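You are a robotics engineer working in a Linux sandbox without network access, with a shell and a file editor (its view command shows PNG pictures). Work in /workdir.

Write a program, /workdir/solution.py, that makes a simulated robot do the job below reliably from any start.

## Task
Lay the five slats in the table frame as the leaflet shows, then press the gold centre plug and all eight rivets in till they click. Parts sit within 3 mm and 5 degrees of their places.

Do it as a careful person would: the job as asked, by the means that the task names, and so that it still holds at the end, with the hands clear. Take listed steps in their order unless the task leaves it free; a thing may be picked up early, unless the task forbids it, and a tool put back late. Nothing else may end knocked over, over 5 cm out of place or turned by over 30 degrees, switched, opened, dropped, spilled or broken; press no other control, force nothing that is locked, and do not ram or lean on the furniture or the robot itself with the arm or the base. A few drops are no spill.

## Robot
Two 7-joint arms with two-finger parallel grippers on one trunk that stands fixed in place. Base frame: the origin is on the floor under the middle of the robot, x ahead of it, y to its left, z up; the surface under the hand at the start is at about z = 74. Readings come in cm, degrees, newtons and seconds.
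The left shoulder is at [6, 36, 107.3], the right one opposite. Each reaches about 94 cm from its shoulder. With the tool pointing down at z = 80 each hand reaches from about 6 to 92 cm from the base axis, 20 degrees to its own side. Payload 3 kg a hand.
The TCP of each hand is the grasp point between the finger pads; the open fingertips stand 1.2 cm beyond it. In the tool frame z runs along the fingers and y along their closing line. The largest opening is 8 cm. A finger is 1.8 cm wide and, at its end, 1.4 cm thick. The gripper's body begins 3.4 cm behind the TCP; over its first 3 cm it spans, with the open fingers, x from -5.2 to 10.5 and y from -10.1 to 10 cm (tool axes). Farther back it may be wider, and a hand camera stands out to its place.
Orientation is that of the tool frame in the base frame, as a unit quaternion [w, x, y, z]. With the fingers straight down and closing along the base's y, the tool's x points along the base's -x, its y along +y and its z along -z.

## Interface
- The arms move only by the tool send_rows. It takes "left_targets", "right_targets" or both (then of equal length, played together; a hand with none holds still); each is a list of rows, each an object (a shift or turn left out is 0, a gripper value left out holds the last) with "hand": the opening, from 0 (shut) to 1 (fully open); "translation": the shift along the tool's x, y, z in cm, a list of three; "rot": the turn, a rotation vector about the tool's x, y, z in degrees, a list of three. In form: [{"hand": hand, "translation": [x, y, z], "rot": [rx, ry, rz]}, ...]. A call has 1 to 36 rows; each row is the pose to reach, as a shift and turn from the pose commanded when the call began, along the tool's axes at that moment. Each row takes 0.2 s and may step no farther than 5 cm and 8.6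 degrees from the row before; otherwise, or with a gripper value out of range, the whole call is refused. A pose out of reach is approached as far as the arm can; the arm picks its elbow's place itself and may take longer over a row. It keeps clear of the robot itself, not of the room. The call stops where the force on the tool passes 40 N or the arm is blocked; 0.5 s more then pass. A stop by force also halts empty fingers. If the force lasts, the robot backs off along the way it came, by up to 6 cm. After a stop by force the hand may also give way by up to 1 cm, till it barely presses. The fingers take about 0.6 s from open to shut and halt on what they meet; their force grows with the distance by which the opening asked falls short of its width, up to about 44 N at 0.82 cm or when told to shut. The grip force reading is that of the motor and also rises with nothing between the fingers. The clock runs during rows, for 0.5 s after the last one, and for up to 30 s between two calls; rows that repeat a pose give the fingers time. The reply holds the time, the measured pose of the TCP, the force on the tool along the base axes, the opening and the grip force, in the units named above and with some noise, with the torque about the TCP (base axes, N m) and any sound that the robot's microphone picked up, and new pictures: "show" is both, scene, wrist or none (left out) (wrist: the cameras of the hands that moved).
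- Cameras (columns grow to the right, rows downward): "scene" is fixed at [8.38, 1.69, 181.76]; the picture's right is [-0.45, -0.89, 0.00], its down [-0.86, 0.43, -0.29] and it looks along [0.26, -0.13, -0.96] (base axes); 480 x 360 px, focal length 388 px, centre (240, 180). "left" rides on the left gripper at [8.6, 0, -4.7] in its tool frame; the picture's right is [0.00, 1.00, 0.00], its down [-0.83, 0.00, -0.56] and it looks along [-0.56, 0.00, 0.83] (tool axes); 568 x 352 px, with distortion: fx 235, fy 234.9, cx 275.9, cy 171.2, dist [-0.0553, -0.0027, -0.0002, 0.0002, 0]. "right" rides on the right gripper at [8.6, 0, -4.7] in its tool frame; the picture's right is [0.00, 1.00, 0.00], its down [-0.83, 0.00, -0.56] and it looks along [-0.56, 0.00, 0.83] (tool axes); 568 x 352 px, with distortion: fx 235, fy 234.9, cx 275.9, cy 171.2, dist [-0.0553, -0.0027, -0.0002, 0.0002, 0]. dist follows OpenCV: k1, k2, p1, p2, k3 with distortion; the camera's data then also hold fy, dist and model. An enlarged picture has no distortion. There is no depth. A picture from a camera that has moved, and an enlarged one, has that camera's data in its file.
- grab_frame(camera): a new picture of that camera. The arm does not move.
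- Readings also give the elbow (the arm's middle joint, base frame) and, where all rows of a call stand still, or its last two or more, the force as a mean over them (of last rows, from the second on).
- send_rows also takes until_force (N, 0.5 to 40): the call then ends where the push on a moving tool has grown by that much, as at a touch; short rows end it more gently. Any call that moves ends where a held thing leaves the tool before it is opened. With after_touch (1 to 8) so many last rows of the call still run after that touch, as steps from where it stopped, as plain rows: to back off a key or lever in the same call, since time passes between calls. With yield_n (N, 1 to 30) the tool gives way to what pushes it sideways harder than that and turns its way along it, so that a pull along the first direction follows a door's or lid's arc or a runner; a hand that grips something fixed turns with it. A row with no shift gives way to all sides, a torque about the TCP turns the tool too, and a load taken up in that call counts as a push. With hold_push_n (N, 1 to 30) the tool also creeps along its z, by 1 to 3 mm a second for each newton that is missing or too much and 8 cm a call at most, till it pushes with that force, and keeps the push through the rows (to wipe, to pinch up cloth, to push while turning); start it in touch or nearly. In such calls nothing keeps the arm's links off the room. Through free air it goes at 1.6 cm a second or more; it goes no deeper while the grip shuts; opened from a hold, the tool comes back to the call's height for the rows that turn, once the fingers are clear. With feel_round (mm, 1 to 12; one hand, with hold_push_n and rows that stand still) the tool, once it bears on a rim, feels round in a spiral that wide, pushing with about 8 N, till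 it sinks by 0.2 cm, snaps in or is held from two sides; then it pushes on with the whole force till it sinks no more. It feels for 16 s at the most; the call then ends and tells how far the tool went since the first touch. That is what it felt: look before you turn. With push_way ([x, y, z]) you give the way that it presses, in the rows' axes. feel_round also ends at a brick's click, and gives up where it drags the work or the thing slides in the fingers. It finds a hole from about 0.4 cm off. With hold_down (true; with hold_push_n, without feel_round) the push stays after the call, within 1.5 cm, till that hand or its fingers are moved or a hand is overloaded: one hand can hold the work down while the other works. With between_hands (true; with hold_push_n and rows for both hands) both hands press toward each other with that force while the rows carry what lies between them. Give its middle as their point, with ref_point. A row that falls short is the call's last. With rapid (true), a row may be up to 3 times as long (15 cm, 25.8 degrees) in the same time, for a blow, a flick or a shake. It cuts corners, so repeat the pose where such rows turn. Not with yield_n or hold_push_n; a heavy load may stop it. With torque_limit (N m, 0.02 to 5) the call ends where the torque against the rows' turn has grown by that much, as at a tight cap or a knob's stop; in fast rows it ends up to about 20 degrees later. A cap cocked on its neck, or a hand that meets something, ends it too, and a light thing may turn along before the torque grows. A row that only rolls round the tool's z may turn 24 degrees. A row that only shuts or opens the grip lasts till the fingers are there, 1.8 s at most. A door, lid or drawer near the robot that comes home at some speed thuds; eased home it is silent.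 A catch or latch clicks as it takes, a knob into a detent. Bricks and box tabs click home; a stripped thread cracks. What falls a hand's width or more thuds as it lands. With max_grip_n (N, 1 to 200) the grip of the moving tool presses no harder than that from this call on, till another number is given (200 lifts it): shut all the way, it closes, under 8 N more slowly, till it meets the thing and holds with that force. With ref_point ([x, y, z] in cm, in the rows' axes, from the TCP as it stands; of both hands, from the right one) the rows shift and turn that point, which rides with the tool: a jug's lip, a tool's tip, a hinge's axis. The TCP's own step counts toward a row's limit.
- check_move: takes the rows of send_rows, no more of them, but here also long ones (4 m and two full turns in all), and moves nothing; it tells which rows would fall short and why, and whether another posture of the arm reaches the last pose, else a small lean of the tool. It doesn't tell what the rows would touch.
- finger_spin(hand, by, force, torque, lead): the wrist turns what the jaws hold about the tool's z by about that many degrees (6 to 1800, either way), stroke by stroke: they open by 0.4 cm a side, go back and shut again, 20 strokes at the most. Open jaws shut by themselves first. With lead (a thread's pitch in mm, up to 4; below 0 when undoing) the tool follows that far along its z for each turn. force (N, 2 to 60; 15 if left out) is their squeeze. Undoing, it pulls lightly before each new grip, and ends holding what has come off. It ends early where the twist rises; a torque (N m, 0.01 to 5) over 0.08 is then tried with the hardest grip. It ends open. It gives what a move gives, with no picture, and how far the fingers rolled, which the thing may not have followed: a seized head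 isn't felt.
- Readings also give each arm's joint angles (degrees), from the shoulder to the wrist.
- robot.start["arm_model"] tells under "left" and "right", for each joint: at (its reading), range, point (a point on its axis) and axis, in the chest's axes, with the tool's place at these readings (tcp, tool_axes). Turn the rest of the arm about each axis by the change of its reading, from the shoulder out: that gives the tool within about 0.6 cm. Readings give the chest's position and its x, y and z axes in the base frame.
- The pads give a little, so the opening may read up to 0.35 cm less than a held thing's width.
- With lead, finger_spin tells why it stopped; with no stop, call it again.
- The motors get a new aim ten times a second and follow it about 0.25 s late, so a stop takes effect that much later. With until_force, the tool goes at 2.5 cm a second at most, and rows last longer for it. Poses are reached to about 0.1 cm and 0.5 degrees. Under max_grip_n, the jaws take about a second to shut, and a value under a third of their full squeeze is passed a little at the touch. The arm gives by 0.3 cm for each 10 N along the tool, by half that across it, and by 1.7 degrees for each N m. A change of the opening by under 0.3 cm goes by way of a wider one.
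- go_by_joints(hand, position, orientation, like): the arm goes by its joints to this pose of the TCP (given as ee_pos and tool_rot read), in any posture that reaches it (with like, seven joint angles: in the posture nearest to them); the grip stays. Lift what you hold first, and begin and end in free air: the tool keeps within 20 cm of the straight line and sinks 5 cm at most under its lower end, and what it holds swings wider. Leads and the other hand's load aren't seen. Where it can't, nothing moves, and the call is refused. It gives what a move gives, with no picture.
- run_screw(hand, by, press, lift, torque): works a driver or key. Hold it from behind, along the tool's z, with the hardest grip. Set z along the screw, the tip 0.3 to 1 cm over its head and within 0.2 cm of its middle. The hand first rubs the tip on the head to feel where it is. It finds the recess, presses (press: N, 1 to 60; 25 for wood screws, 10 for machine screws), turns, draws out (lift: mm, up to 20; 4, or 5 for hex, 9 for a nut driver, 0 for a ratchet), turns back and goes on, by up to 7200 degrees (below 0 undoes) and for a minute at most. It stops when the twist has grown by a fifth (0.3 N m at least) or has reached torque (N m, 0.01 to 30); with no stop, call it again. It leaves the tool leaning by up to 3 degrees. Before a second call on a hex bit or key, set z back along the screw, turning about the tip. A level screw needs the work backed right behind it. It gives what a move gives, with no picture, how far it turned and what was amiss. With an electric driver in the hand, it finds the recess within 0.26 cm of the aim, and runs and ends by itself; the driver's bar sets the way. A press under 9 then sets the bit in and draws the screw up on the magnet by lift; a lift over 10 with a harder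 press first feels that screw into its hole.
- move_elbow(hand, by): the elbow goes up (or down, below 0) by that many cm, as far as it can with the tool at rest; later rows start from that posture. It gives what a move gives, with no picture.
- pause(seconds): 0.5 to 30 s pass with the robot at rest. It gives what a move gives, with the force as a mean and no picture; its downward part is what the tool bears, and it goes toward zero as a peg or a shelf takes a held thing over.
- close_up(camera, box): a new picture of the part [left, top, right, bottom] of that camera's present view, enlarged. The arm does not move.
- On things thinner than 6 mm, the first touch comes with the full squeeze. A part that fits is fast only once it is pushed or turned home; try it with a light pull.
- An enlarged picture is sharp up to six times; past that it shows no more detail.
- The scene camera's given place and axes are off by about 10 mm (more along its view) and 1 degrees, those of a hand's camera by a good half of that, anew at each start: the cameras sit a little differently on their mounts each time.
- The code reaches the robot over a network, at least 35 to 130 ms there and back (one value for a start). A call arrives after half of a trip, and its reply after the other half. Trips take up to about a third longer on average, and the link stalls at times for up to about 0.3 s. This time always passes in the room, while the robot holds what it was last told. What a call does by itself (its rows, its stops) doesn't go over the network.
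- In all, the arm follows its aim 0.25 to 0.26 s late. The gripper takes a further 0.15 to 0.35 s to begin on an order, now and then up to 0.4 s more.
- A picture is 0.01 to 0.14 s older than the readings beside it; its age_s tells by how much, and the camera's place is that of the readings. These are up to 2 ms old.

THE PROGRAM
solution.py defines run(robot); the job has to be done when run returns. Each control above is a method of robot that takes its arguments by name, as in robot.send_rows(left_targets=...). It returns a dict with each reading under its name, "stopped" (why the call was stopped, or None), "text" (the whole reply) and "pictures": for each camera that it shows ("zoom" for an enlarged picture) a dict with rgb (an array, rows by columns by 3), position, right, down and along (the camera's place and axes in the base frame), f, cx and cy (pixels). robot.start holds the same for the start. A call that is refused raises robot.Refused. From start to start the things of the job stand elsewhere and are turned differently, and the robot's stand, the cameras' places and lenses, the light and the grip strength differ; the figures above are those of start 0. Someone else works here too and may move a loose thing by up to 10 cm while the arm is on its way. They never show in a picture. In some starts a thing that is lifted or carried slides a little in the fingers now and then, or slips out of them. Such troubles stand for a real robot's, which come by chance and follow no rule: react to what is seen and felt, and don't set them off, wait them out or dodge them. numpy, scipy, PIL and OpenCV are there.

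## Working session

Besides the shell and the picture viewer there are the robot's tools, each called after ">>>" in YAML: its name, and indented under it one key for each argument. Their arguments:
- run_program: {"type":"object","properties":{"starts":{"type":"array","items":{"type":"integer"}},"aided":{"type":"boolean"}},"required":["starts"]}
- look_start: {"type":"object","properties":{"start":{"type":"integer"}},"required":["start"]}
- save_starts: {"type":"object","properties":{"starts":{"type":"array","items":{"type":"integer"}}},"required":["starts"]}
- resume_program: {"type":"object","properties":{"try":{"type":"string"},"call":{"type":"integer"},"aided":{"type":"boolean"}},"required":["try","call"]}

Start 0 reads:
t: 0.0
left_ee_pos: [56.3, 20.31, 103.09]
left_tool_rot: [0.0, 0.0, 1.0, 0.0]
left_wrist_force: [0.0, 0.1, 0.2]
left_moment: [0.02, -0.01, 0.0]
left_finger_gap: 8.02
left_grip_force: 0.1
left_joint angles: [12.8, -1.0, 4.5, 126.0, 0.1, 55.0, 17.3]
left_elbow: [13.24, 34.02, 139.09]
right_ee_pos: [52.22, -30.44, 106.05]
right_tool_rot: [0.0, 0.0, 1.0, 0.0]
right_wrist_force: [0.2, 0.3, -0.3]
right_moment: [0.01, 0.01, 0.0]
right_finger_gap: 7.99
right_grip_force: 0.0
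right_joint angles: [2.0, -13.3, 4.7, 135.0, 1.3, 58.3, 5.8]
right_elbow: [6.73, -35.23, 139.65]
chest position: [0.0, 0.02, 107.3]
chest axes: [[1.0, 0.0004, 0.0], [-0.0004, 1.0, 0.0], [0.0, 0.0, 1.0]]
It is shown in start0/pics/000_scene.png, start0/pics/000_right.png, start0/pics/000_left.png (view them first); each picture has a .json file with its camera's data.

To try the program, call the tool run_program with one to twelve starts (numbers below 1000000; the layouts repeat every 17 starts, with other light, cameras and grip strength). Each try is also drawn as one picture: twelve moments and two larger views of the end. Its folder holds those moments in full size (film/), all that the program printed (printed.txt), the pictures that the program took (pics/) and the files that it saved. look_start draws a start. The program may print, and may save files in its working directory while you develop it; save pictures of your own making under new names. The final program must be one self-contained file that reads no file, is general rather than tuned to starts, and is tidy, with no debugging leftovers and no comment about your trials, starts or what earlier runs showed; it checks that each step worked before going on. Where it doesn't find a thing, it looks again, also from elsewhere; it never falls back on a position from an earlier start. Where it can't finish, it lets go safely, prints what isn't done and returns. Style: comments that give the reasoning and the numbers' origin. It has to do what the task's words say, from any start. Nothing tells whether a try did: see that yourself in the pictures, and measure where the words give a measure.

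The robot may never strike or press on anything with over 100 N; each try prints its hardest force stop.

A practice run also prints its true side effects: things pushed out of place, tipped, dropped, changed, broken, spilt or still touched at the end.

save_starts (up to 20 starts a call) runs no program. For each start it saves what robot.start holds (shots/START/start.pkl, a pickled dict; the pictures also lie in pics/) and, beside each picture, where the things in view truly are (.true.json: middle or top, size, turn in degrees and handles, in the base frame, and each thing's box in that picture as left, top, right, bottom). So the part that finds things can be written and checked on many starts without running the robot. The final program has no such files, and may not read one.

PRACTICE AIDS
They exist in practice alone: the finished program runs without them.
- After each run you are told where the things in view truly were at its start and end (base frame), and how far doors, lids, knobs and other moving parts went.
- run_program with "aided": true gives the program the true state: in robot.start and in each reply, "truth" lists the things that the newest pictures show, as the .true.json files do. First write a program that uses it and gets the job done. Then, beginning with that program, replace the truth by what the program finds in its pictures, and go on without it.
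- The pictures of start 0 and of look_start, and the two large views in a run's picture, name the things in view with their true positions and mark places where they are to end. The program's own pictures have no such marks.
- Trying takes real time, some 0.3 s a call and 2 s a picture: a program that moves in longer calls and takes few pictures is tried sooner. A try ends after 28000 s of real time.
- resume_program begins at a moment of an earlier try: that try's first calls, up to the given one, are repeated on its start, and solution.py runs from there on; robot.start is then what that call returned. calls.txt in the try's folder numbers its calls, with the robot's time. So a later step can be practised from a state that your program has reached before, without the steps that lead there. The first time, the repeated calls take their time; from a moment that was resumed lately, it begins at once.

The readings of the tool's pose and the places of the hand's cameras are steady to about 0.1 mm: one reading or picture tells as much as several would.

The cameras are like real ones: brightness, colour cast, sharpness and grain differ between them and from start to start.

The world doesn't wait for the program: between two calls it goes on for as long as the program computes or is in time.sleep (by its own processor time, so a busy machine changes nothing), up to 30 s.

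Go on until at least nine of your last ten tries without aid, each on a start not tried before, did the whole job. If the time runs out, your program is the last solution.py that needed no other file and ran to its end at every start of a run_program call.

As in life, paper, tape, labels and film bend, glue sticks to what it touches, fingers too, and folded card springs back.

```bash
cd /workdir; ls -laR . | head -50; cat start0/pics/*.json; nproc; python3 -c "import cv2, scipy, numpy; print(cv2.__version__, scipy.__version__, numpy.__version__)"
```

```text
.:
total 16
drwxr-xr-x  4 agent agent 4096 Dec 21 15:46 .
drwxr-xr-x 22 root  root  4096 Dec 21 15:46 ..
drwxr-xr-x  2 agent agent 4096 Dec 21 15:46 pics
drwxr-xr-x  3 agent agent 4096 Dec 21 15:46 start0

./pics:
total 8
drwxr-xr-x 2 agent agent 4096 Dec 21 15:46 .
drwxr-xr-x 4 agent agent 4096 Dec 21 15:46 ..

./start0:
total 12
drwxr-xr-x 3 agent agent 4096 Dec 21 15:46 .
drwxr-xr-x 4 agent agent 4096 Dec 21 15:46 ..
drwxr-xr-x 2 agent agent 4096 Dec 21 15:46 pics

./start0/pics:
total 816
drwxr-xr-x 2 agent agent   4096 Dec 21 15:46 .
drwxr-xr-x 3 agent agent   4096 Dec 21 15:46 ..
-rw-r--r-- 1 agent agent    274 Jan  1  1970 000_left.json
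-rw-r--r-- 1 agent agent 262864 Jan  1  1970 000_left.png
-rw-r--r-- 1 agent agent    275 Jan  1  1970 000_right.json
-rw-r--r-- 1 agent agent 279176 Jan  1  1970 000_right.png
-rw-r--r-- 1 agent agent    195 Jan  1  1970 000_scene.json
-rw-r--r-- 1 agent agent 263783 Jan  1  1970 000_scene.png
{"position": [47.64, 20.26, 107.82], "right": [-0.0001, 1.0, 0.0014], "down": [0.8274, -0.0007, 0.5616], "along": [0.5616, 0.0012, -0.8274], "f": 235.0, "cx": 275.9, "cy": 171.2, "fy": 234.9, "dist": [-0.0553, -0.0027, -0.0002, 0.0002, 0], "model": "radial", "age_s": 0.027}{"position": [43.65, -30.41, 110.76], "right": [-0.0003, 1.0, 0.0016], "down": [0.8271, -0.0007, 0.5621], "along": [0.5621, 0.0016, -0.8271], "f": 235.0, "cx": 275.9, "cy": 171.2, "fy": 234.9, "dist": [-0.0553, -0.0027, -0.0002, 0.0002, 0], "model": "radial", "age_s": 0.049}{"position": [8.38, 1.69, 181.76], "right": [-0.4466, -0.8947, 0.0], "down": [-0.8565, 0.4275, -0.2892], "along": [0.2588, -0.1292, -0.9573], "f": 388.1, "cx": 240.0, "cy": 180.0, "age_s": 0.072}2
4.12.0 1.16.1 2.3.5
```

View /workdir/start0/pics/000_scene.png

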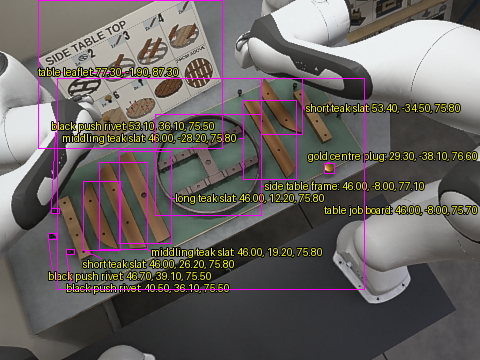

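View /workdir/start0/pics/000_right.png

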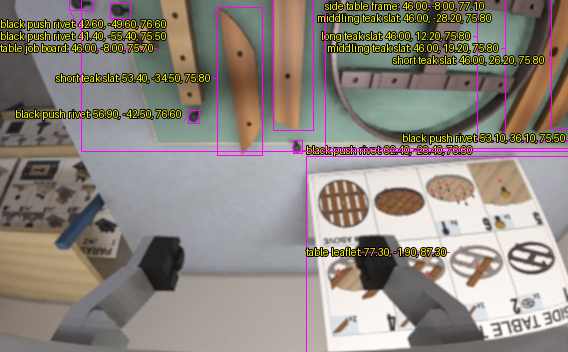

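View /workdir/start0/pics/000_left.png

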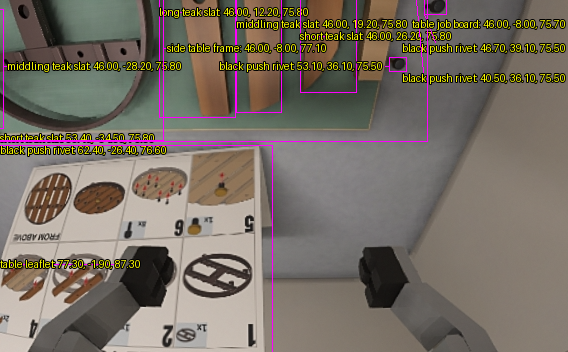

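>>> save_starts:
  starts: [0,1,2,3,4,5,6,7,8,9,10,11,12,13,14,15,16]

```text
shots/0: start.pkl, pics/000_scene.true.json, pics/000_right.true.json, pics/000_left.true.json
shots/1: start.pkl, pics/000_scene.true.json, pics/000_right.true.json, pics/000_left.true.json
shots/2: start.pkl, pics/000_scene.true.json, pics/000_right.true.json, pics/000_left.true.json
shots/3: start.pkl, pics/000_scene.true.json, pics/000_right.true.json, pics/000_left.true.json
shots/4: start.pkl, pics/000_scene.true.json, pics/000_right.true.json, pics/000_left.true.json
shots/5: start.pkl, pics/000_scene.true.json, pics/000_right.true.json, pics/000_left.true.json
shots/6: start.pkl, pics/000_scene.true.json, pics/000_right.true.json, pics/000_left.true.json
shots/7: start.pkl, pics/000_scene.true.json, pics/000_right.true.json, pics/000_left.true.json
shots/8: start.pkl, pics/000_scene.true.json, pics/000_right.true.json, pics/000_left.true.json
shots/9: start.pkl, pics/000_scene.true.json, pics/000_right.true.json, pics/000_left.true.json
shots/10: start.pkl, pics/000_scene.true.json, pics/000_right.true.json, pics/000_left.true.json
shots/11: start.pkl, pics/000_scene.true.json, pics/000_right.true.json, pics/000_left.true.json
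shots/12: start.pkl, pics/000_scene.true.json, pics/000_right.true.json, pics/000_left.true.json
shots/13: start.pkl, pics/000_scene.true.json, pics/000_right.true.json, pics/000_left.true.json
shots/14: start.pkl, pics/000_scene.true.json, pics/000_right.true.json, pics/000_left.true.json
shots/15: start.pkl, pics/000_scene.true.json, pics/000_right.true.json, pics/000_left.true.json
shots/16: start.pkl, pics/000_scene.true.json, pics/000_right.true.json, pics/000_left.true.json
```

```bash
cd /workdir; ls shots/0 shots/0/pics; cat shots/0/pics/000_scene.true.json; echo; python3 -c "
import pickle
s=pickle.load(open('shots/0/start.pkl','rb'))
for k,v in s.items():
    if k=='pictures':
        for c,p in v.items(): print(c,{a:(b if a!='rgb' else b.shape) for a,b in p.items()})
    else: print(k,':',v)
"
```

```text
shots/0:
pics
start.pkl

shots/0/pics:
000_left.json
000_left.png
000_left.true.json
000_right.json
000_right.png
000_right.true.json
000_scene.json
000_scene.png
000_scene.true.json
{"time_s": 0.0, "things": [{"name": "long teak slat", "centre": [46.0, 12.2, 75.8], "size": [4.0, 28.2, 1.4], "yaw": -90.0, "tilt": 0, "foot_top_z": [75.1, 76.5], "box": [119, 151, 171, 243]}, {"name": "middling teak slat", "centre": [46.0, 19.2, 75.8], "size": [4.0, 27.3, 1.4], "yaw": 90.0, "tilt": 0, "foot_top_z": [75.1, 76.5], "box": [99, 162, 147, 249]}, {"name": "middling teak slat", "centre": [46.0, -28.2, 75.8], "size": [4.0, 27.3, 1.4], "yaw": -90.0, "tilt": 0, "foot_top_z": [75.1, 76.5], "box": [243, 100, 296, 179]}, {"name": "short teak slat", "centre": [46.0, 26.2, 75.8], "size": [4.0, 21.7, 1.4], "yaw": 90.0, "tilt": 0, "foot_top_z": [75.1, 76.5], "box": [83, 181, 120, 250]}, {"name": "short teak slat", "centre": [53.4, -34.5, 75.8], "size": [4.0, 21.7, 1.4], "yaw":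 94.0, "tilt": 0, "foot_top_z": [75.1, 76.5], "box": [261, 78, 302, 134]}, {"name": "black push rivet", "centre": [46.7, 39.1, 75.5], "size": [1.4, 1.4, 3.0], "yaw": 43.0, "tilt": 0, "foot_top_z": [74.0, 77.0], "box": [48, 233, 56, 239]}, {"name": "black push rivet", "centre": [40.5, 36.1, 75.5], "size": [1.4, 1.4, 3.0], "yaw": -97.0, "tilt": 0, "foot_top_z": [74.0, 77.0], "box": [66, 249, 74, 254]}, {"name": "black push rivet", "centre": [53.1, 36.1, 75.5], "size": [1.4, 1.4, 3.0], "yaw": -168.0, "tilt": 0, "foot_top_z": [74.0, 77.0], "box": [51, 208, 59, 213]}, {"name": "black push rivet", "centre": [42.6, -49.6, 76.6], "size": [1.4, 1.4, 3.0], "yaw": -180.0, "tilt": 0, "foot_top_z": [75.1, 78.1]}, {"name": "black push rivet", "centre": [62.4, -26.4, 76.6], "size": [1.4, 1.4, 3.0], "yaw": -19.0, "tilt": 0, "foot_top_z": [75.1, 78.1]}, {"name": "black push rivet", "centre": [56.9, -42.5, 76.6], "size": [1.4, 1.4, 3.0], "yaw": -175.0, "tilt": 0, "foot_top_z": [75.1, 78.1]}, {"name": "black push rivet", "centre": [41.4, -55.4, 75.5], "size": [1.4, 1.4, 3.0], "yaw": 125.0, "tilt": 0, "foot_top_z": [74.0, 77.0]}, {"name": "gold centre plug", "centre": [29.3, -38.1, 76.6], "size": [2.8, 2.8, 3.0], "yaw": 131.0, "tilt": 0, "foot_top_z": [75.1, 78.2], "box": [324, 163, 334, 173]}, {"name": "table leaflet", "centre": [77.3, -1.9, 87.3], "size": [42.0, 19.3, 26.5], "yaw": -84.0, "tilt": 0, "foot_top_z": [74.0, 100.5], "box": [38, 0, 222, 148]}, {"name": "side table frame", "centre": [46.0, -8.0, 77.1], "size": [30.0, 30.0, 4.0], "yaw": -90.0, "tilt": 0, "foot_top_z": [75.1, 79.1], "box": [155, 114, 261, 215]}, {"name": "table job board", "centre": [46.0, -8.0, 75.7], "size": [86.0, 34.0, 3.4], "yaw": -90.0, "tilt": 0, "foot_top_z": [74.0, 77.4], "box": [57, 78, 364, 289]}]}
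stopped : None
text : t: 0.0
left_ee_pos: [56.3, 20.31, 103.09]
left_tool_rot: [0.0, 0.0, 1.0, 0.0]
left_wrist_force: [0.0, 0.1, 0.2]
left_moment: [0.02, -0.01, 0.0]
left_finger_gap: 8.02
left_grip_force: 0.1
left_joint angles: [12.8, -1.0, 4.5, 126.0, 0.1, 55.0, 17.3]
left_elbow: [13.24, 34.02, 139.09]
right_ee_pos: [52.22, -30.44, 106.05]
right_tool_rot: [0.0, 0.0, 1.0, 0.0]
right_wrist_force: [0.2, 0.3, -0.3]
right_moment: [0.01, 0.01, 0.0]
right_finger_gap: 7.99
right_grip_force: 0.0
right_joint angles: [2.0, -13.3, 4.7, 135.0, 1.3, 58.3, 5.8]
right_elbow: [6.73, -35.23, 139.65]
chest position: [0.0, 0.02, 107.3]
chest axes: [[1.0, 0.0004, 0.0], [-0.0004, 1.0, 0.0], [0.0, 0.0, 1.0]]
t : 0.0
left_ee_pos : [56.3, 20.31, 103.09]
left_tool_rot : [0.0, 0.0, 1.0, 0.0]
left_wrist_force : [0.0, 0.1, 0.2]
left_moment : [0.02, -0.01, 0.0]
left_finger_gap : 8.02
left_grip_force : 0.1
left_joint angles : [12.8, -1.0, 4.5, 126.0, 0.1, 55.0, 17.3]
left_elbow : [13.24, 34.02, 139.09]
right_ee_pos : [52.22, -30.44, 106.05]
right_tool_rot : [0.0, 0.0, 1.0, 0.0]
right_wrist_force : [0.2, 0.3, -0.3]
right_moment : [0.01, 0.01, 0.0]
right_finger_gap : 7.99
right_grip_force : 0.0
right_joint angles : [2.0, -13.3, 4.7, 135.0, 1.3, 58.3, 5.8]
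right_elbow : [6.73, -35.23, 139.65]
chest position : [0.0, 0.02, 107.3]
chest axes : [[1.0, 0.0004, 0.0], [-0.0004, 1.0, 0.0], [0.0, 0.0, 1.0]]
scene {'position': array([  8.38,   1.69, 181.76]), 'right': array([-0.4466, -0.8947,  0.    ]), 'down': array([-0.8565,  0.4275, -0.2892]), 'along': array([ 0.2588, -0.1292, -0.9573]), 'f': 388.1, 'cx': 240.0, 'cy': 180.0, 'age_s': 0.072, 'rgb': (360, 480, 3)}
right {'position': array([ 43.65, -30.41, 110.76]), 'right': array([-3.0e-04,  1.0e+00,  1.6e-03]), 'down': array([ 8.271e-01, -7.000e-04,  5.621e-01]), 'along': array([ 0.5621,  0.0016, -0.8271]), 'f': 235.0, 'cx': 275.9, 'cy': 171.2, 'fy': 234.9, 'dist': array([-0.0553, -0.0027, -0.0002,  0.0002,  0.    ]), 'model': 'radial', 'age_s': 0.049, 'rgb': (352, 568, 3)}
left {'position': array([ 47.64,  20.26, 107.82]), 'right': array([-1.0e-04,  1.0e+00,  1.4e-03]), 'down': array([ 8.274e-01, -7.000e-04,  5.616e-01]), 'along': array([ 0.5616,  0.0012, -0.8274]), 'f': 235.0, 'cx': 275.9, 'cy': 171.2, 'fy': 234.9, 'dist': array([-0.0553, -0.0027, -0.0002,  0.0002,  0.    ]), 'model': 'radial', 'age_s': 0.027, 'rgb': (352, 568, 3)}
arm_model : {'left': {'at': [12.84, -0.97, 4.49, 125.97, 0.09, 55.0, 17.29], 'range': [[-164.0, 164.0], [-99.0, 99.0], [-164.0, 164.0], [6.0, 174.0], [-164.0, 164.0], [-33.0, 179.0], [-209.0, 119.0]], 'point': [[6.0, 36.0, 0.0], [6.0, 36.0, 0.0], [5.48, 36.12, 31.6], [13.35, 33.66, 31.74], [47.9, 22.91, 16.47], [47.9, 22.91, 16.47], [56.31, 20.29, 5.77]], 'axis': [[0.0, 0.0, -1.0], [0.2221, 0.975, 0.0], [0.0166, -0.0038, -0.9999], [0.2978, 0.9546, 0.0013], [-0.7822, 0.2432, 0.5736], [0.2969, 0.9549, 0.0001], [0.0, -0.0001, 1.0]], 'slides': [False, False, False, False, False, False, False], 'tcp': [56.31, 20.3, -4.23], 'tool_axes': [[-1.0, -0.0004, 0.0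], [-0.0004, 1.0, 0.0001], [0.0, 0.0001, -1.0]]}, 'right': {'at': [1.96, -13.33, 4.69, 135.03, 1.28, 58.26, 5.83], 'range': [[-164.0, 164.0], [-99.0, 99.0], [-164.0, 164.0], [6.0, 174.0], [-164.0, 164.0], [-33.0, 179.0], [-209.0, 119.0]], 'point': [[6.0, -36.0, 0.0], [6.0, -36.0, 0.0], [-1.28, -36.25, 30.75], [6.69, -35.3, 32.64], [43.48, -31.34, 19.46], [43.48, -31.34, 19.46], [52.23, -30.45, 8.76]], 'axis': [[0.0, 0.0, 1.0], [-0.0342, 0.9994, 0.0], [-0.2305, -0.0079, 0.973], [-0.1136, 0.9933, -0.0189], [0.8461, 0.0868, -0.526], [-0.102, 0.9948, 0.0001], [0.0, 0.0001, -1.0]], 'slides': [False, False, False, False, False, False, False], 'tcp': [52.23, -30.45, -1.24], 'tool_axes': [[-1.0, -0.0003, 0.0], [-0.0003, 1.0, 0.0001], [0.0, 0.0001, -1.0]]}}
```

```bash
cd /workdir; mkdir -p my; python3 -c "
import pickle, numpy as np
from PIL import Image
ims=[pickle.load(open(f'shots/{i}/start.pkl','rb'))['pictures']['scene']['rgb'] for i in range(17)]
ims.append(ims[0]*0)
for n in range(2):
    Image.fromarray(np.vstack([np.hstack(ims[n*9+r*3:n*9+r*3+3]) for r in range(3)])).save(f'my/scenes{n}.png')
"
```

```text
(no output)
```

View /workdir/my/scenes0.png

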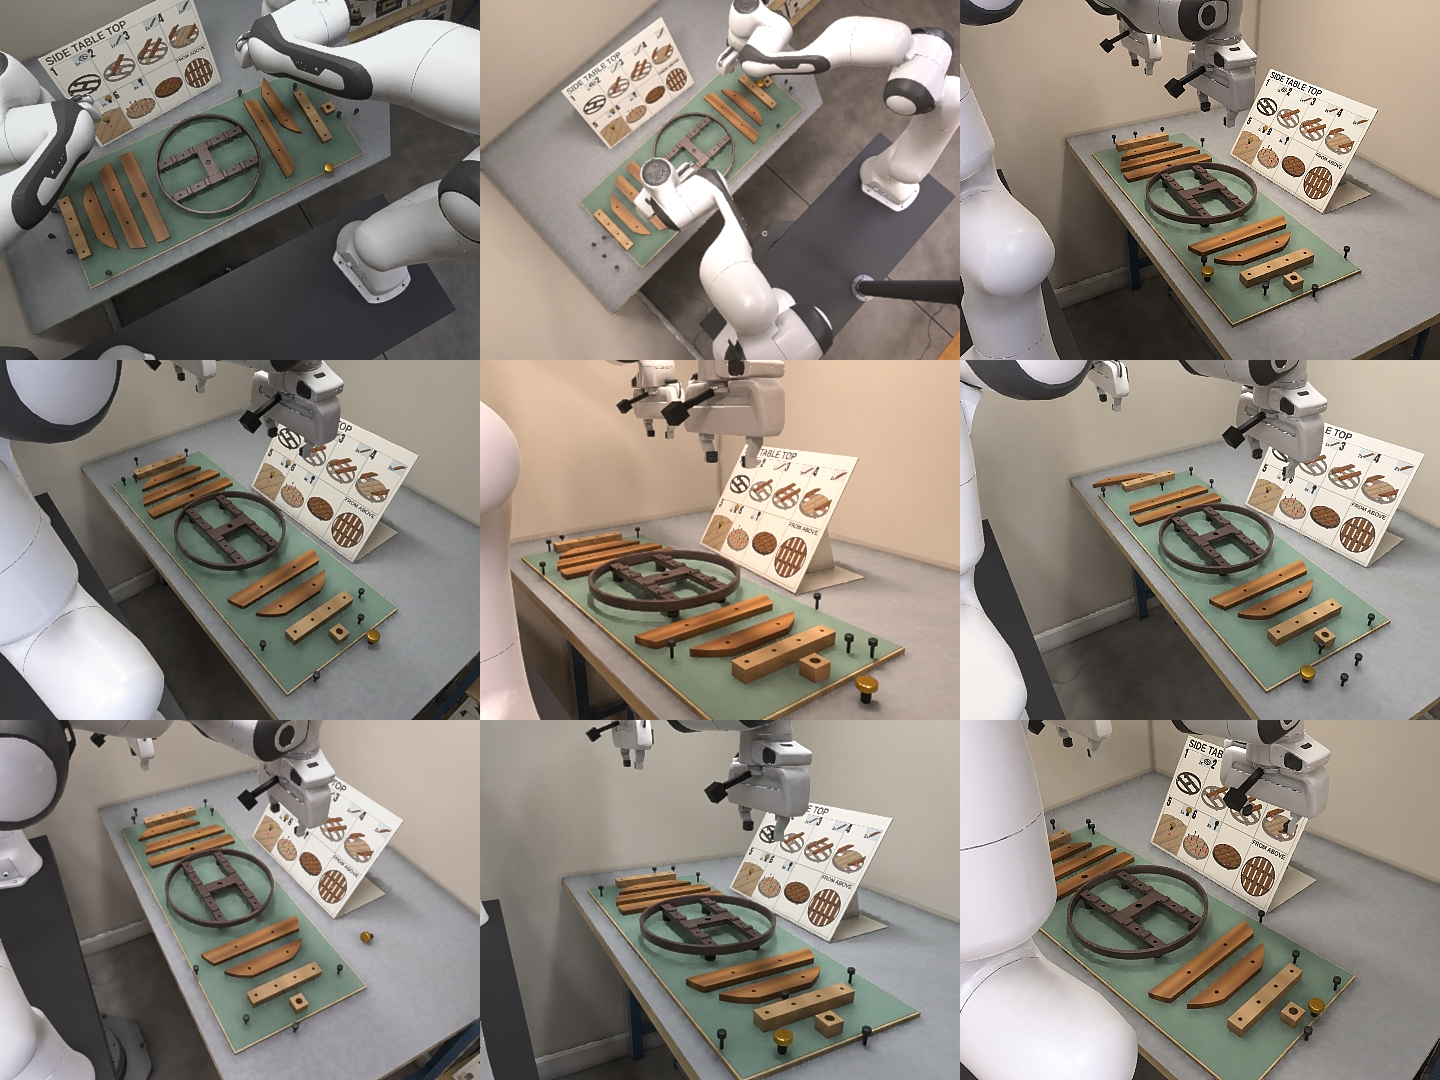

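View /workdir/my/scenes1.png

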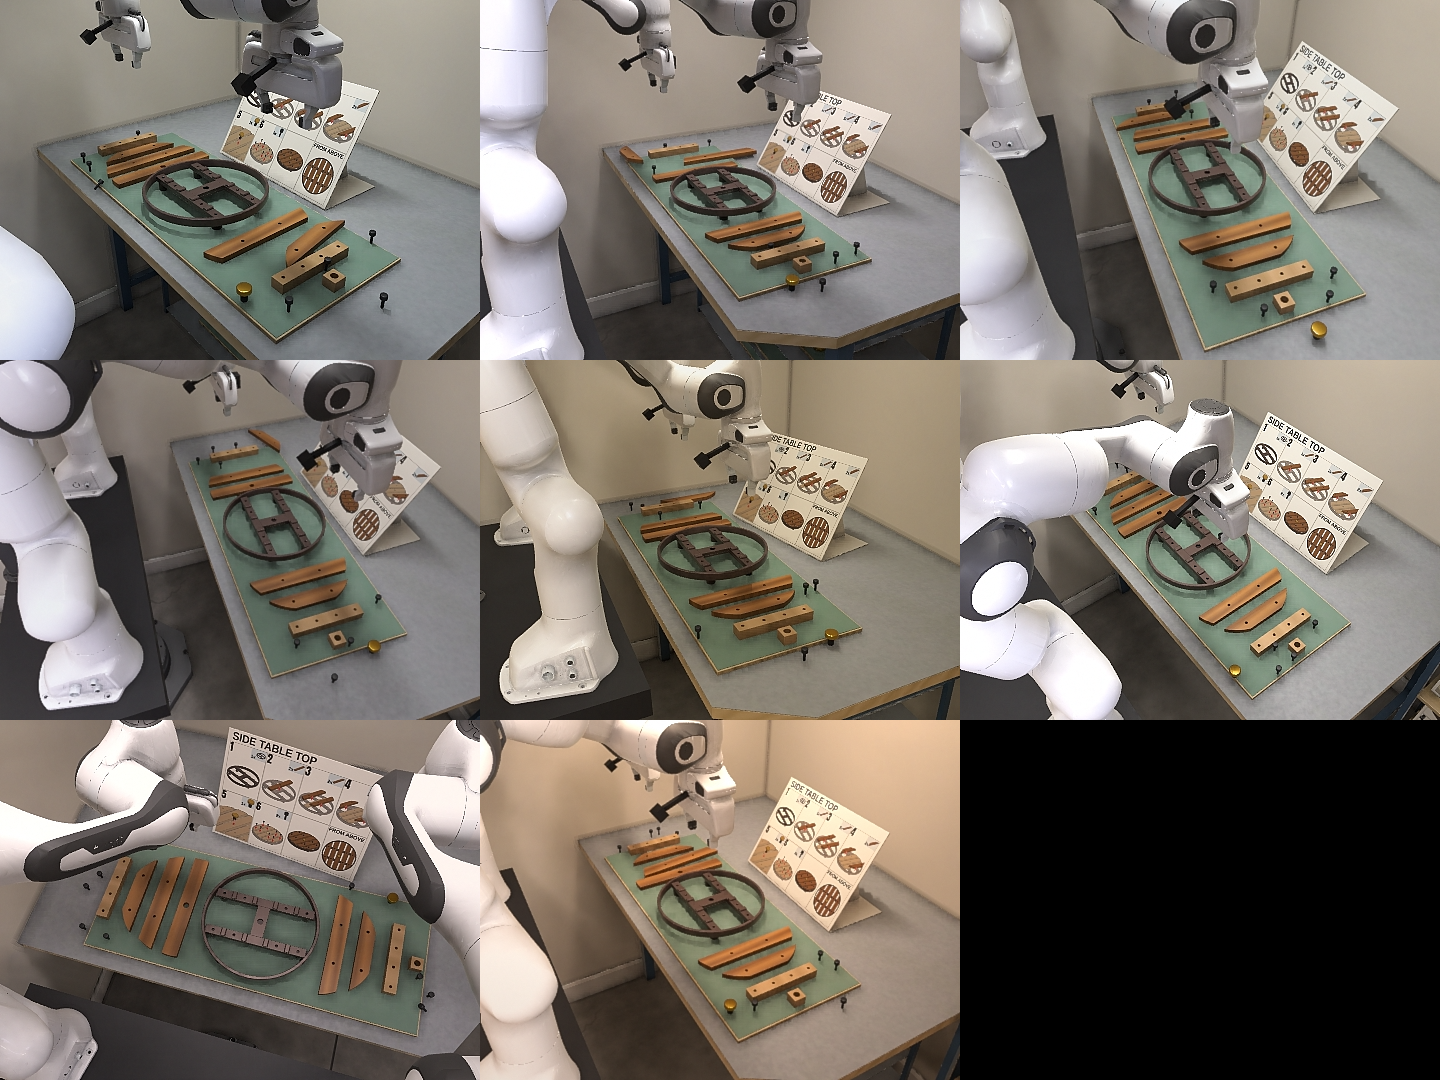

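```bash
cd /workdir; python3 -c "
import json,pickle
for i in range(17):
    T={}
    for c in ['scene','left','right']:
        for t in json.load(open(f'shots/{i}/pics/000_{c}.true.json'))['things']:
            T[(t['name'],tuple(t['centre']))]=t
    s=pickle.load(open(f'shots/{i}/start.pkl','rb'))
    print('---',i,s['left_ee_pos'],s['right_ee_pos'],s['chest position'])
    by={}
    for k,t in sorted(T.items()):
        by.setdefault(t['name'],[]).append((t['centre'],t['yaw'],t['tilt']) if 'rivet' not in t['name'] else t['centre'])
        if i>0 and 'job' in t['name'] : by[t['name']].append(t['size'])
    for k,v in by.items(): print(' ',k,v)
"
```

```text
--- 0 [56.3, 20.31, 103.09] [52.22, -30.44, 106.05] [0.0, 0.02, 107.3]
  black push rivet [[40.5, 36.1, 75.5], [41.4, -55.4, 75.5], [42.6, -49.6, 76.6], [46.7, 39.1, 75.5], [53.1, 36.1, 75.5], [56.9, -42.5, 76.6], [62.4, -26.4, 76.6]]
  gold centre plug [([29.3, -38.1, 76.6], 131.0, 0)]
  long teak slat [([46.0, 12.2, 75.8], -90.0, 0)]
  middling teak slat [([46.0, -28.2, 75.8], -90.0, 0), ([46.0, 19.2, 75.8], 90.0, 0)]
  short teak slat [([46.0, 26.2, 75.8], 90.0, 0), ([53.4, -34.5, 75.8], 94.0, 0)]
  side table frame [([46.0, -8.0, 77.1], -90.0, 0)]
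  table job board [([46.0, -8.0, 75.7], -90.0, 0)]
  table leaflet [([77.3, -1.9, 87.3], -84.0, 0)]
--- 1 [48.71, 26.74, 104.16] [65.82, -21.37, 101.76] [0.02, -0.0, 107.29]
  black push rivet [[45.6, -22.4, 76.6], [50.4, 55.6, 75.5], [52.8, -37.8, 75.5], [56.1, -38.7, 75.5], [56.4, 56.1, 75.5], [61.3, 51.9, 75.5], [62.1, 56.1, 75.5], [62.5, -36.6, 75.5]]
  gold centre plug [([62.3, -30.5, 76.7], 76.0, 6)]
  long teak slat [([61.0, 27.2, 75.8], -90.0, 0)]
  middling teak slat [([61.0, -13.2, 75.8], -90.0, 0), ([61.0, 34.2, 75.8], 90.0, 0)]
  short teak slat [([61.0, -20.2, 75.8], -90.0, 0), ([61.0, 41.2, 75.8], 90.0, 0)]
  side table frame [([61.0, 7.0, 77.1], -90.0, 0)]
  table job board [([61.0, 7.0, 75.7], -90.0, 0), [86.0, 34.0, 3.4]]
--- 2 [55.03, 24.87, 107.31] [52.78, -19.11, 109.39] [-0.01, 0.01, 107.3]
  black push rivet [[47.3, -23.9, 76.6], [53.7, 50.2, 75.5], [54.2, -37.4, 76.6], [61.2, 49.3, 75.5], [63.6, -41.8, 75.5], [71.0, 48.3, 75.5], [77.5, -36.2, 76.6], [77.8, 31.4, 76.6]]
  gold centre plug [([46.0, -27.7, 76.6], -175.0, 0)]
  long teak slat [([61.0, 22.2, 75.8], -90.0, 0)]
  middling teak slat [([61.0, -18.2, 75.8], -90.0, 0), ([61.0, 29.2, 75.8], 90.0, 0)]
  short teak slat [([61.0, -25.2, 75.8], -90.0, 0), ([61.0, 36.2, 75.8], 90.0, 0)]
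  side table frame [([61.0, 2.0, 77.1], -90.0, 0)]
  table job board [([61.0, 2.0, 75.7], -90.0, 0), [86.0, 34.0, 3.4]]
--- 3 [55.25, 19.06, 109.36] [54.63, -18.74, 110.01] [-0.02, -0.01, 107.31]
  black push rivet [[36.1, -35.8, 76.6], [37.3, 36.0, 76.6], [40.6, -46.9, 75.5], [41.0, 35.4, 76.6], [46.2, 46.2, 75.5], [57.2, -43.4, 76.6], [62.1, 39.1, 76.6], [62.8, -38.7, 76.6]]
  gold centre plug [([56.4, -47.7, 75.5], 8.0, 0)]
  long teak slat [([51.0, 17.2, 75.8], -90.0, 0)]
  middling teak slat [([51.0, -23.2, 75.8], -90.0, 0), ([51.0, 24.2, 75.8], 90.0, 0)]
  short teak slat [([51.0, -30.2, 75.8], -90.0, 0), ([51.0, 31.2, 75.8], 90.0, 0)]
  side table frame [([51.0, -3.0, 77.1], -90.0, 0)]
  table leaflet [([79.7, -8.7, 87.3], -89.0, 0)]
--- 4 [62.38, 20.56, 104.46] [45.86, -29.36, 103.42] [-0.0, 0.0, 107.29]
  black push rivet [[29.2, 16.9, 76.6], [32.9, -32.0, 76.6], [36.1, 34.5, 76.6], [54.5, -46.9, 76.6], [56.1, -49.9, 76.6], [60.0, 31.5, 76.6], [62.7, -33.2, 76.6]]
  gold centre plug [([47.9, -55.1, 75.5], -159.0, 0)]
  long teak slat [([46.0, 12.2, 75.8], -90.0, 0)]
  middling teak slat [([44.3, -26.4, 75.8], -90.0, 0), ([46.0, 19.2, 75.8], 90.0, 0)]
  short teak slat [([46.0, -35.2, 75.8], -90.0, 0), ([46.0, 26.2, 75.8], 90.0, 0)]
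  side table frame [([46.0, -8.0, 77.1], -90.0, 0)]
  table job board [([46.0, -8.0, 75.7], -90.0, 0), [86.0, 34.0, 3.4]]
  table leaflet [([78.2, -4.6, 87.3], -97.0, 0)]
--- 5 [52.22, 32.74, 107.35] [64.37, -18.88, 107.87] [0.0, 0.02, 107.32]
  black push rivet [[50.1, 42.2, 76.6], [62.2, -46.9, 75.5], [63.3, -39.7, 76.6], [67.7, 36.2, 76.6], [68.0, -45.0, 75.5], [77.5, -39.6, 76.6], [81.0, 40.5, 76.6], [82.1, 29.2, 76.6]]
  gold centre plug [([57.2, -42.6, 75.5], 50.0, 0)]
  long teak slat [([66.0, 22.2, 75.8], -90.0, 0)]
  middling teak slat [([66.0, -18.2, 75.8], -90.0, 0), ([66.0, 29.2, 75.8], 90.0, 0)]
  short teak slat [([60.5, 50.1, 75.1], 73.0, 5), ([66.0, -25.2, 75.8], -90.0, 0)]
  side table frame [([66.0, 2.0, 77.1], -90.0, 0)]
  table job board [([66.0, 2.0, 75.7], -90.0, 0), [86.0, 34.0, 3.4]]
--- 6 [46.53, 25.35, 104.72] [64.35, -19.64, 107.31] [0.01, 0.03, 107.3]
  black push rivet [[39.5, -25.3, 76.6], [44.0, -41.4, 76.6], [44.4, 42.0, 75.5], [46.5, 46.6, 75.5], [52.5, -47.2, 75.5], [69.0, -40.2, 76.6], [69.9, 32.9, 76.6], [70.1, 39.2, 76.6]]
  gold centre plug [([82.7, -34.7, 75.1], 86.0, 70)]
  long teak slat [([56.0, 17.2, 75.8], -90.0, 0)]
  middling teak slat [([56.0, -23.2, 75.8], -90.0, 0), ([56.0, 24.2, 75.8], 90.0, 0)]
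  short teak slat [([53.1, 31.9, 75.8], 90.0, 0), ([56.0, -30.2, 75.8], -90.0, 0)]
  side table frame [([56.0, -3.0, 77.1], -90.0, 0)]
  table leaflet [([87.4, -3.9, 87.3], -87.0, 0)]
--- 7 [50.68, 33.79, 110.01] [58.19, -14.3, 101.44] [0.02, 0.01, 107.31]
  black push rivet [[39.7, -34.3, 76.6], [41.0, 36.5, 76.6], [53.6, -30.0, 76.6], [59.6, -42.0, 75.5], [61.8, 51.2, 75.5], [67.6, 49.6, 75.5], [68.9, -29.0, 76.6], [70.2, 36.6, 76.6]]
  gold centre plug [([46.9, -38.8, 76.6], -165.0, 0)]
  long teak slat [([56.0, 22.2, 75.8], -90.0, 0)]
  middling teak slat [([56.0, -18.2, 75.8], -90.0, 0), ([56.0, 29.2, 75.8], 90.0, 0)]
  short teak slat [([56.0, -25.2, 75.8], -90.0, 0), ([56.0, 36.2, 75.8], 90.0, 0)]
  side table frame [([56.0, 2.0, 77.1], -90.0, 0)]
  table job board [([56.0, 2.0, 75.7], -90.0, 0), [86.0, 34.0, 3.4]]
--- 8 [51.95, 19.54, 106.1] [59.9, -24.5, 102.1] [-0.01, -0.0, 107.3]
  black push rivet [[39.3, 44.1, 75.5], [44.9, -46.8, 75.5], [56.0, 46.7, 75.5], [57.0, -44.9, 76.6], [57.6, -35.6, 76.6], [61.1, 34.3, 76.6], [62.0, 37.5, 76.6], [62.8, -23.3, 76.6]]
  gold centre plug [([49.5, -45.3, 76.6], 170.0, 0)]
  long teak slat [([46.0, 17.2, 75.8], -90.0, 0)]
  middling teak slat [([46.0, -23.2, 75.8], -90.0, 0), ([46.0, 24.2, 75.8], 90.0, 0)]
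  short teak slat [([46.0, -30.2, 75.8], -90.0, 0), ([46.0, 31.2, 75.8], 90.0, 0)]
  side table frame [([46.0, -3.0, 77.1], -90.0, 0)]
  table leaflet [([77.7, -1.5, 87.3], -94.0, 0)]
--- 9 [58.04, 35.71, 104.1] [59.35, -20.09, 105.09] [0.01, 0.0, 107.32]
  black push rivet [[43.8, 30.4, 75.3], [45.4, 39.2, 76.6], [46.3, 45.4, 76.6], [49.9, -32.7, 76.6], [63.1, -29.4, 76.7], [64.2, -41.5, 75.5], [67.4, 53.3, 75.5], [77.3, -29.1, 76.6]]
  gold centre plug [([45.8, -25.8, 76.6], -78.0, 0)]
  long teak slat [([61.0, 27.2, 75.8], -90.0, 0)]
  middling teak slat [([61.0, -13.2, 75.8], -90.0, 0), ([61.0, 34.2, 75.8], 90.0, 0)]
  short teak slat [([61.0, 41.2, 75.8], 90.0, 0), ([67.3, -21.3, 75.8], 101.0, 0)]
  side table frame [([61.0, 7.0, 77.1], -90.0, 0)]
  table job board [([61.0, 7.0, 75.7], -90.0, 0), [86.0, 34.0, 3.4]]
--- 10 [50.34, 28.34, 104.48] [63.24, -19.07, 107.2] [0.01, -0.01, 107.31]
  black push rivet [[48.8, 32.4, 76.6], [57.8, -24.9, 76.6], [59.1, 50.9, 75.5], [60.1, 54.0, 75.5], [61.1, -40.3, 75.5], [68.9, -34.3, 76.6], [75.6, -33.1, 76.6], [76.3, 51.0, 75.5]]
  gold centre plug [([55.8, -37.1, 75.5], 134.0, 0)]
  long teak slat [([61.0, 27.2, 75.8], -90.0, 0)]
  middling teak slat [([61.0, -13.2, 75.8], -90.0, 0), ([73.7, 36.9, 75.8], 89.0, 0)]
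  short teak slat [([46.1, 52.2, 75.6], 180.0, 5), ([61.0, -20.2, 75.8], -90.0, 0)]
  side table frame [([61.0, 7.0, 77.1], -90.0, 0)]
  table job board [([61.0, 7.0, 75.7], -90.0, 0), [86.0, 34.0, 3.4]]
--- 11 [57.0, 30.89, 102.71] [46.43, -22.03, 102.42] [-0.01, 0.02, 107.3]
  black push rivet [[39.7, -35.5, 76.6], [46.5, -43.5, 76.6], [47.7, 43.5, 75.5], [53.3, 41.1, 75.5], [58.3, 30.0, 76.6], [58.6, 47.2, 75.5], [59.5, -45.0, 76.6], [63.5, -40.5, 76.6]]
  gold centre plug [([54.0, -50.1, 75.5], 43.0, 0)]
  long teak slat [([51.0, 17.2, 75.8], -90.0, 0)]
  middling teak slat [([51.0, -23.2, 75.8], -90.0, 0), ([51.0, 24.2, 75.8], 90.0, 0)]
  short teak slat [([44.5, 32.6, 75.8], 94.0, 0), ([51.0, -30.2, 75.8], -90.0, 0)]
  side table frame [([51.0, -3.0, 77.1], -90.0, 0)]
  table job board [([51.0, -3.0, 75.7], -90.0, 0), [86.0, 34.0, 3.4]]
--- 12 [49.42, 19.55, 102.74] [60.96, -31.46, 108.43] [0.01, 0.0, 107.29]
  black push rivet [[42.1, 31.7, 76.6], [46.8, -46.3, 76.6], [49.2, 26.8, 76.6], [49.5, 38.8, 75.5], [51.4, -55.7, 75.5], [58.4, -49.6, 76.6], [58.4, 38.3, 75.5], [70.5, -41.3, 76.6]]
  gold centre plug [([63.1, -52.0, 75.5], 93.0, 0)]
  long teak slat [([56.0, 12.2, 75.8], -90.0, 0)]
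  middling teak slat [([56.0, -28.2, 75.8], -90.0, 0), ([56.0, 19.2, 75.8], 90.0, 0)]
  short teak slat [([56.0, -35.2, 75.8], -90.0, 0), ([71.4, 39.1, 75.5], 14.0, 5)]
  side table frame [([56.0, -8.0, 77.1], -90.0, 0)]
  table job board [([56.0, -8.0, 75.7], -90.0, 0), [86.0, 34.0, 3.4]]
--- 13 [49.11, 24.75, 103.06] [47.43, -23.21, 101.47] [0.0, -0.02, 107.3]
  black push rivet [[29.5, -39.8, 76.6], [35.3, 40.7, 75.5], [38.5, 37.3, 75.5], [41.3, 25.6, 76.6], [46.5, -54.0, 75.5], [56.6, 29.0, 76.6], [59.1, -34.3, 76.6], [62.2, -33.8, 76.6]]
  gold centre plug [([54.3, -51.8, 75.5], -60.0, 0)]
  long teak slat [([46.0, 12.2, 75.8], -90.0, 0)]
  middling teak slat [([46.0, -28.2, 75.8], -90.0, 0), ([46.0, 19.2, 75.8], 90.0, 0)]
  short teak slat [([46.0, -35.2, 75.8], -90.0, 0), ([57.3, 40.8, 74.7], -90.0, 0)]
  side table frame [([46.0, -8.0, 77.1], -90.0, 0)]
  table job board [([46.0, -8.0, 75.7], -90.0, 0), [86.0, 34.0, 3.4]]
--- 14 [62.21, 22.1, 108.5] [45.43, -26.61, 108.7] [0.0, 0.0, 107.29]
  black push rivet [[40.4, 24.9, 76.6], [47.9, -50.0, 76.6], [48.0, 39.7, 75.5], [51.6, -44.9, 76.6], [53.2, -49.7, 76.6], [58.5, 42.4, 75.5], [59.9, 38.2, 75.5], [64.0, -46.3, 76.6]]
  gold centre plug [([39.4, -44.2, 76.6], 167.0, 0)]
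  long teak slat [([56.0, 12.2, 75.8], -90.0, 0)]
  middling teak slat [([56.0, -28.2, 75.8], -90.0, 0), ([56.0, 19.2, 75.8], 90.0, 0)]
  short teak slat [([56.0, -35.2, 75.8], -90.0, 0), ([56.0, 26.2, 75.8], 90.0, 0)]
  side table frame [([56.0, -8.0, 77.1], -90.0, 0)]
  table job board [([56.0, -8.0, 75.7], -90.0, 0), [86.0, 34.0, 3.4]]
--- 15 [51.9, 17.81, 108.28] [58.98, -28.29, 110.5] [-0.01, -0.01, 107.3]
  black push rivet [[32.2, 34.0, 76.6], [33.3, 41.5, 75.5], [36.0, -46.4, 75.2], [39.4, -47.4, 75.5], [42.8, -43.9, 76.6], [44.2, 45.1, 75.5], [48.6, 43.0, 75.5], [62.4, -23.8, 76.6]]
  gold centre plug [([61.7, -34.7, 76.6], 86.0, 0)]
  long teak slat [([46.0, 17.2, 75.8], -90.0, 0)]
  middling teak slat [([46.0, -23.2, 75.8], -90.0, 0), ([46.0, 24.2, 75.8], 90.0, 0)]
  short teak slat [([46.0, -30.2, 75.8], -90.0, 0), ([46.0, 31.2, 75.8], 90.0, 0)]
  side table frame [([46.0, -3.0, 77.1], -90.0, 0)]
  table job board [([46.0, -3.0, 75.7], -90.0, 0), [86.0, 34.0, 3.4]]
--- 16 [57.17, 32.52, 101.24] [50.09, -19.43, 109.82] [0.02, -0.0, 107.31]
  black push rivet [[49.9, 41.1, 75.5], [51.3, -40.8, 76.6], [63.6, 46.5, 75.5], [66.7, 47.0, 75.5], [69.6, -49.0, 75.5], [71.2, 41.0, 75.5], [74.2, -34.9, 76.6], [75.5, -39.5, 76.6]]
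  gold centre plug [([46.4, -38.6, 76.6], 145.0, 0)]
  long teak slat [([61.0, 17.2, 75.8], -90.0, 0)]
  middling teak slat [([61.0, -23.2, 75.8], -90.0, 0), ([64.0, 23.9, 75.8], 96.0, 0)]
  short teak slat [([61.0, -30.2, 75.8], -90.0, 0), ([61.0, 31.2, 75.8], 90.0, 0)]
  side table frame [([61.0, -3.0, 77.1], -90.0, 0)]
  table job board [([61.0, -3.0, 75.7], -90.0, 0), [86.0, 34.0, 3.4]]
```

```bash
cd /workdir; cat > lib0.py <<'EOF'
import numpy as np, math, pickle
from scipy.spatial.transform import Rotation as Rot
from PIL import Image
def q2R(q): return Rot.from_quat([q[1],q[2],q[3],q[0]]).as_matrix()
DOWN=np.diag([-1.,1,-1])
def Rz(a): return Rot.from_euler('z',a,degrees=True).as_matrix()
def Ry(a): return Rot.from_euler('y',a,degrees=True).as_matrix()
def Rx(a): return Rot.from_euler('x',a,degrees=True).as_matrix()
class Arm:
    def __init__(s,robot,side):
        s.r=robot;s.side=side;s.last=robot.start
        s.p=np.array(robot.start[side+'_ee_pos'],float);s.R=q2R(robot.start[side+'_tool_rot'])
    def meas(s): return np.array(s.last[s.side+'_ee_pos'],float),q2R(s.last[s.side+'_tool_rot'])
    def go(s,p=None,R=None,hand=None,step=4.0,astep=8,hold=0,**kw):
        p=s.p if p is None else np.array(p,float);R=s.R if R is None else R
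        d=s.R.T@(p-s.p); rv=Rot.from_matrix(s.R.T@R).as_rotvec(degrees=True)
        n=max(1,int(math.ceil(max(np.linalg.norm(d)/step,np.linalg.norm(rv)/astep))))
        assert n+hold<=36
        rows=[{'translation':list(d*min(1,(i+1)/n)),'rot':list(rv*min(1,(i+1)/n))} for i in range(n+hold)]
        if hand is not None:
            for r in rows:r['hand']=hand
        s.last=s.r.send_rows(**{s.side+'_targets':rows},**kw)
        if s.last['stopped']:
            print('STOP',s.last['stopped']); s.p,s.R=s.meas()
        else: s.p,s.R=p,R
        return s.last
def save(pic,name):
    Image.fromarray(pic['rgb']).save(name+'.png'); pickle.dump(pic,open(name+'.pkl','wb'))
EOF
cat lib0.py > solution.py; cat >> solution.py <<'EOF'
def run(robot):
    print(robot.start.get('truth'))
    L=Arm(robot,'left');R=Arm(robot,'right')
    r=robot.close_up(camera='scene',box=[205,0,400,160]); print(r['text'], {k:v for k,v in r['pictures']['zoom'].items() if k!='rgb'}, r['pictures']['zoom']['rgb'].shape)
    save(r['pictures']['zoom'],'leaf')
    r=robot.close_up(camera='scene',box=[205,15,305,90]);save(r['pictures']['zoom'],'leaf1')
    r=robot.close_up(camera='scene',box=[290,30,390,105]);save(r['pictures']['zoom'],'leaf2')
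    r=robot.close_up(camera='scene',box=[205,70,305,145]);save(r['pictures']['zoom'],'leaf3')
    r=robot.close_up(camera='scene',box=[280,85,380,160]);save(r['pictures']['zoom'],'leaf4')
    R.go([50,-40,110])
    r=L.go([46,-3,100],Ry(34)@DOWN,show='both'); print(r['text'])
    save(r['pictures']['left'],'top')
    for i,b in enumerate([[130,20,420,330],[200,90,350,250],[0,0,284,352],[284,0,568,352],[240,140,310,200],[0,100,568,200]]):
        r=robot.close_up(camera='left',box=b); z=r['pictures']['zoom']; print(b,{k:v for k,v in z.items() if k!='rgb'},z['rgb'].shape, r['t'] if 't' in r else None)
        save(z,'topz%d'%i)
    r=L.go([35,-3,88],DOWN,show='both');save(r['pictures']['left'],'side')
    r=robot.close_up(camera='left',box=[130,20,420,250]);save(r['pictures']['zoom'],'sidez')
    print(r.keys())
EOF
```

```text
(no output)
```

>>> run_program:
  starts: [15]
  aided: true

```text
start 15: the program ran to its end; ended at 10 s after 15 calls; force stops 0; side effects: none; picture: runs/002_start15/film.png
truly, at the start (base frame, cm): long teak slat middle [46.0, 17.2, 75.8], turned -90.0 degrees; middling teak slat middle [46.0, 24.2, 75.8], turned 90.0 degrees; middling teak slat middle [46.0, -23.2, 75.8], turned -90.0 degrees; short teak slat middle [46.0, 31.2, 75.8], turned 90.0 degrees; short teak slat middle [46.0, -30.2, 75.8], turned -90.0 degrees; black push rivet middle [48.6, 43.0, 75.5], turned -159.0 degrees; black push rivet middle [32.2, 34.0, 76.6], turned -83.0 degrees; black push rivet middle [33.3, 41.5, 75.5], turned 142.0 degrees; black push rivet middle [44.2, 45.1, 75.5], turned -27.0 degrees; black push rivet middle [39.4, -47.4, 75.5], turned 93.0 degrees; black push rivet middle [42.8, -43.9, 76.6], turned 67.0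 degrees; black push rivet middle [36.0, -46.4, 75.2], turned 7.0 degrees; black push rivet middle [62.4, -23.8, 76.6], turned -73.0 degrees; gold centre plug middle [61.7, -34.7, 76.6], turned 86.0 degrees; side table frame middle [46.0, -3.0, 77.1], turned -90.0 degrees; table job board middle [46.0, -3.0, 75.7], turned -90.0 degrees
truly, at the end (base frame, cm): long teak slat middle [46.0, 17.2, 75.8], turned -90.0 degrees; middling teak slat middle [46.0, 24.2, 75.8], turned 90.0 degrees; middling teak slat middle [46.0, -23.2, 75.8], turned -90.0 degrees; short teak slat middle [46.0, 31.2, 75.8], turned 90.0 degrees; short teak slat middle [46.0, -30.2, 75.8], turned -90.0 degrees; black push rivet middle [48.6, 43.0, 75.5], turned -159.0 degrees; black push rivet middle [44.2, 45.1, 75.5], turned -27.0 degrees; black push rivet middle [39.4, -47.4, 75.5], turned 93.0 degrees; black push rivet middle [42.8, -43.9, 76.6], turned 67.0 degrees; black push rivet middle [36.0, -46.4, 75.2], turned 7.0 degrees; black push rivet middle [62.4, -23.8, 76.6], turned -73.0 degrees; gold centre plug middle [61.7, -34.7, 76.6], turned 86.0 degrees; side table frame middle [46.0, -3.0, 77.1], turned -90.0 degrees; table job board middle [46.0, -3.0, 75.7], turned -90.0 degrees; table leaflet middle [77.2, -4.5, 87.3], turned -97.0 degrees
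 3)
t: 5.0
left_ee_pos: [46.04, -2.92, 100.1]
left_tool_rot: [-0.291, 0.0, 0.957, 0.001]
left_wrist_force: [0.1, 0.1, -0.6]
left_moment: [0.0, 0.0, -0.03]
left_finger_gap: 8.02
left_grip_force: 0.1
left_joint angles: [24.9, 22.5, 14.1, 98.3, 15.3, 87.1, 34.7]
left_elbow: [22.53, 25.98, 133.2]
right_ee_pos: [50.08, -40.04, 110.02]
right_tool_rot: [0.0, 0.0, 1.0, 0.0]
right_wrist_force: [-0.6, 0.9, -0.6]
right_moment: [0.02, 0.0, 0.0]
right_finger_gap: 8.0
right_grip_force: 0.1
right_joint angles: [-0.5, -19.5, -4.3, 135.0, -1.6, 64.5, -3.9]
right_elbow: [3.12, -36.34, 139.8]
left joints allow a turn about the tool's z of: [290.0, -90.0]
chest position: [-0.01, -0.01, 107.3]
chest axes: [[1.0, 0.0, 0.0], [0.0, 1.0, 0.0], [0.0, 0.0, 1.0]]
[130, 20, 420, 330] {'position': array([ 41.47,  -2.98, 108.84]), 'right': array([2.3e-03, 1.0e+00, 9.0e-04]), 'down': array([ 1.    , -0.0023,  0.0051]), 'along': array([ 5.1e-03,  9.0e-04, -1.0e+00]), 'f': 251.9, 'cx': 285.1, 'cy': 170.7, 'age_s': 0.043} (351, 568, 3) None
[200, 90, 350, 250] {'position': array([ 41.46,  -2.98, 108.84]), 'right': array([2.4e-03, 1.0e+00, 9.0e-04]), 'down': array([ 1.    , -0.0024,  0.0051]), 'along': array([ 5.1e-03,  9.0e-04, -1.0e+00]), 'f': 508.6, 'cx': 286.0, 'cy': 178.0, 'age_s': 0.036} (351, 568, 3) None
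[0, 0, 284, 352] {'position': array([ 41.46,  -2.99, 108.84]), 'right': array([2.4e-03, 1.0e+00, 9.0e-04]), 'down': array([ 1.    , -0.0024,  0.0051]), 'along': array([ 5.1e-03,  9.0e-04, -1.0e+00]), 'f': 190.7, 'cx': 372.1, 'cy': 168.8, 'age_s': 0.025} (351, 568, 3) None
[284, 0, 568, 352] {'position': array([ 41.46,  -2.99, 108.84]), 'right': array([2.4e-03, 1.0e+00, 9.0e-04]), 'down': array([ 1.    , -0.0024,  0.0051]), 'along': array([ 5.1e-03,  9.0e-04, -1.0e+00]), 'f': 180.1, 'cx': 216.6, 'cy': 167.3, 'age_s': 0.028} (351, 568, 3) None
[240, 140, 310, 200] {'position': array([ 41.46,  -2.98, 108.84]), 'right': array([2.4e-03, 1.0e+00, 9.0e-04]), 'down': array([ 1.    , -0.0025,  0.0052]), 'along': array([ 5.2e-03,  9.0e-04, -1.0e+00]), 'f': 1371.2, 'cx': 289.2, 'cy': 182.6, 'age_s': 0.031} (351, 568, 3) None
[0, 100, 568, 200] {'position': array([ 41.46,  -2.99, 108.84]), 'right': array([2.4e-03, 1.0e+00, 9.0e-04]), 'down': array([ 1.    , -0.0024,  0.0052]), 'along': array([ 5.2e-03,  9.0e-04, -1.0e+00]), 'f': 206.1, 'cx': 272.9, 'cy': 196.9, 'age_s': 0.034} (351, 568, 3) None
dict_keys(['stopped', 'text', '1.46 times; it has an f, cx and cy of its own', 'truth', 'pictures'])
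```

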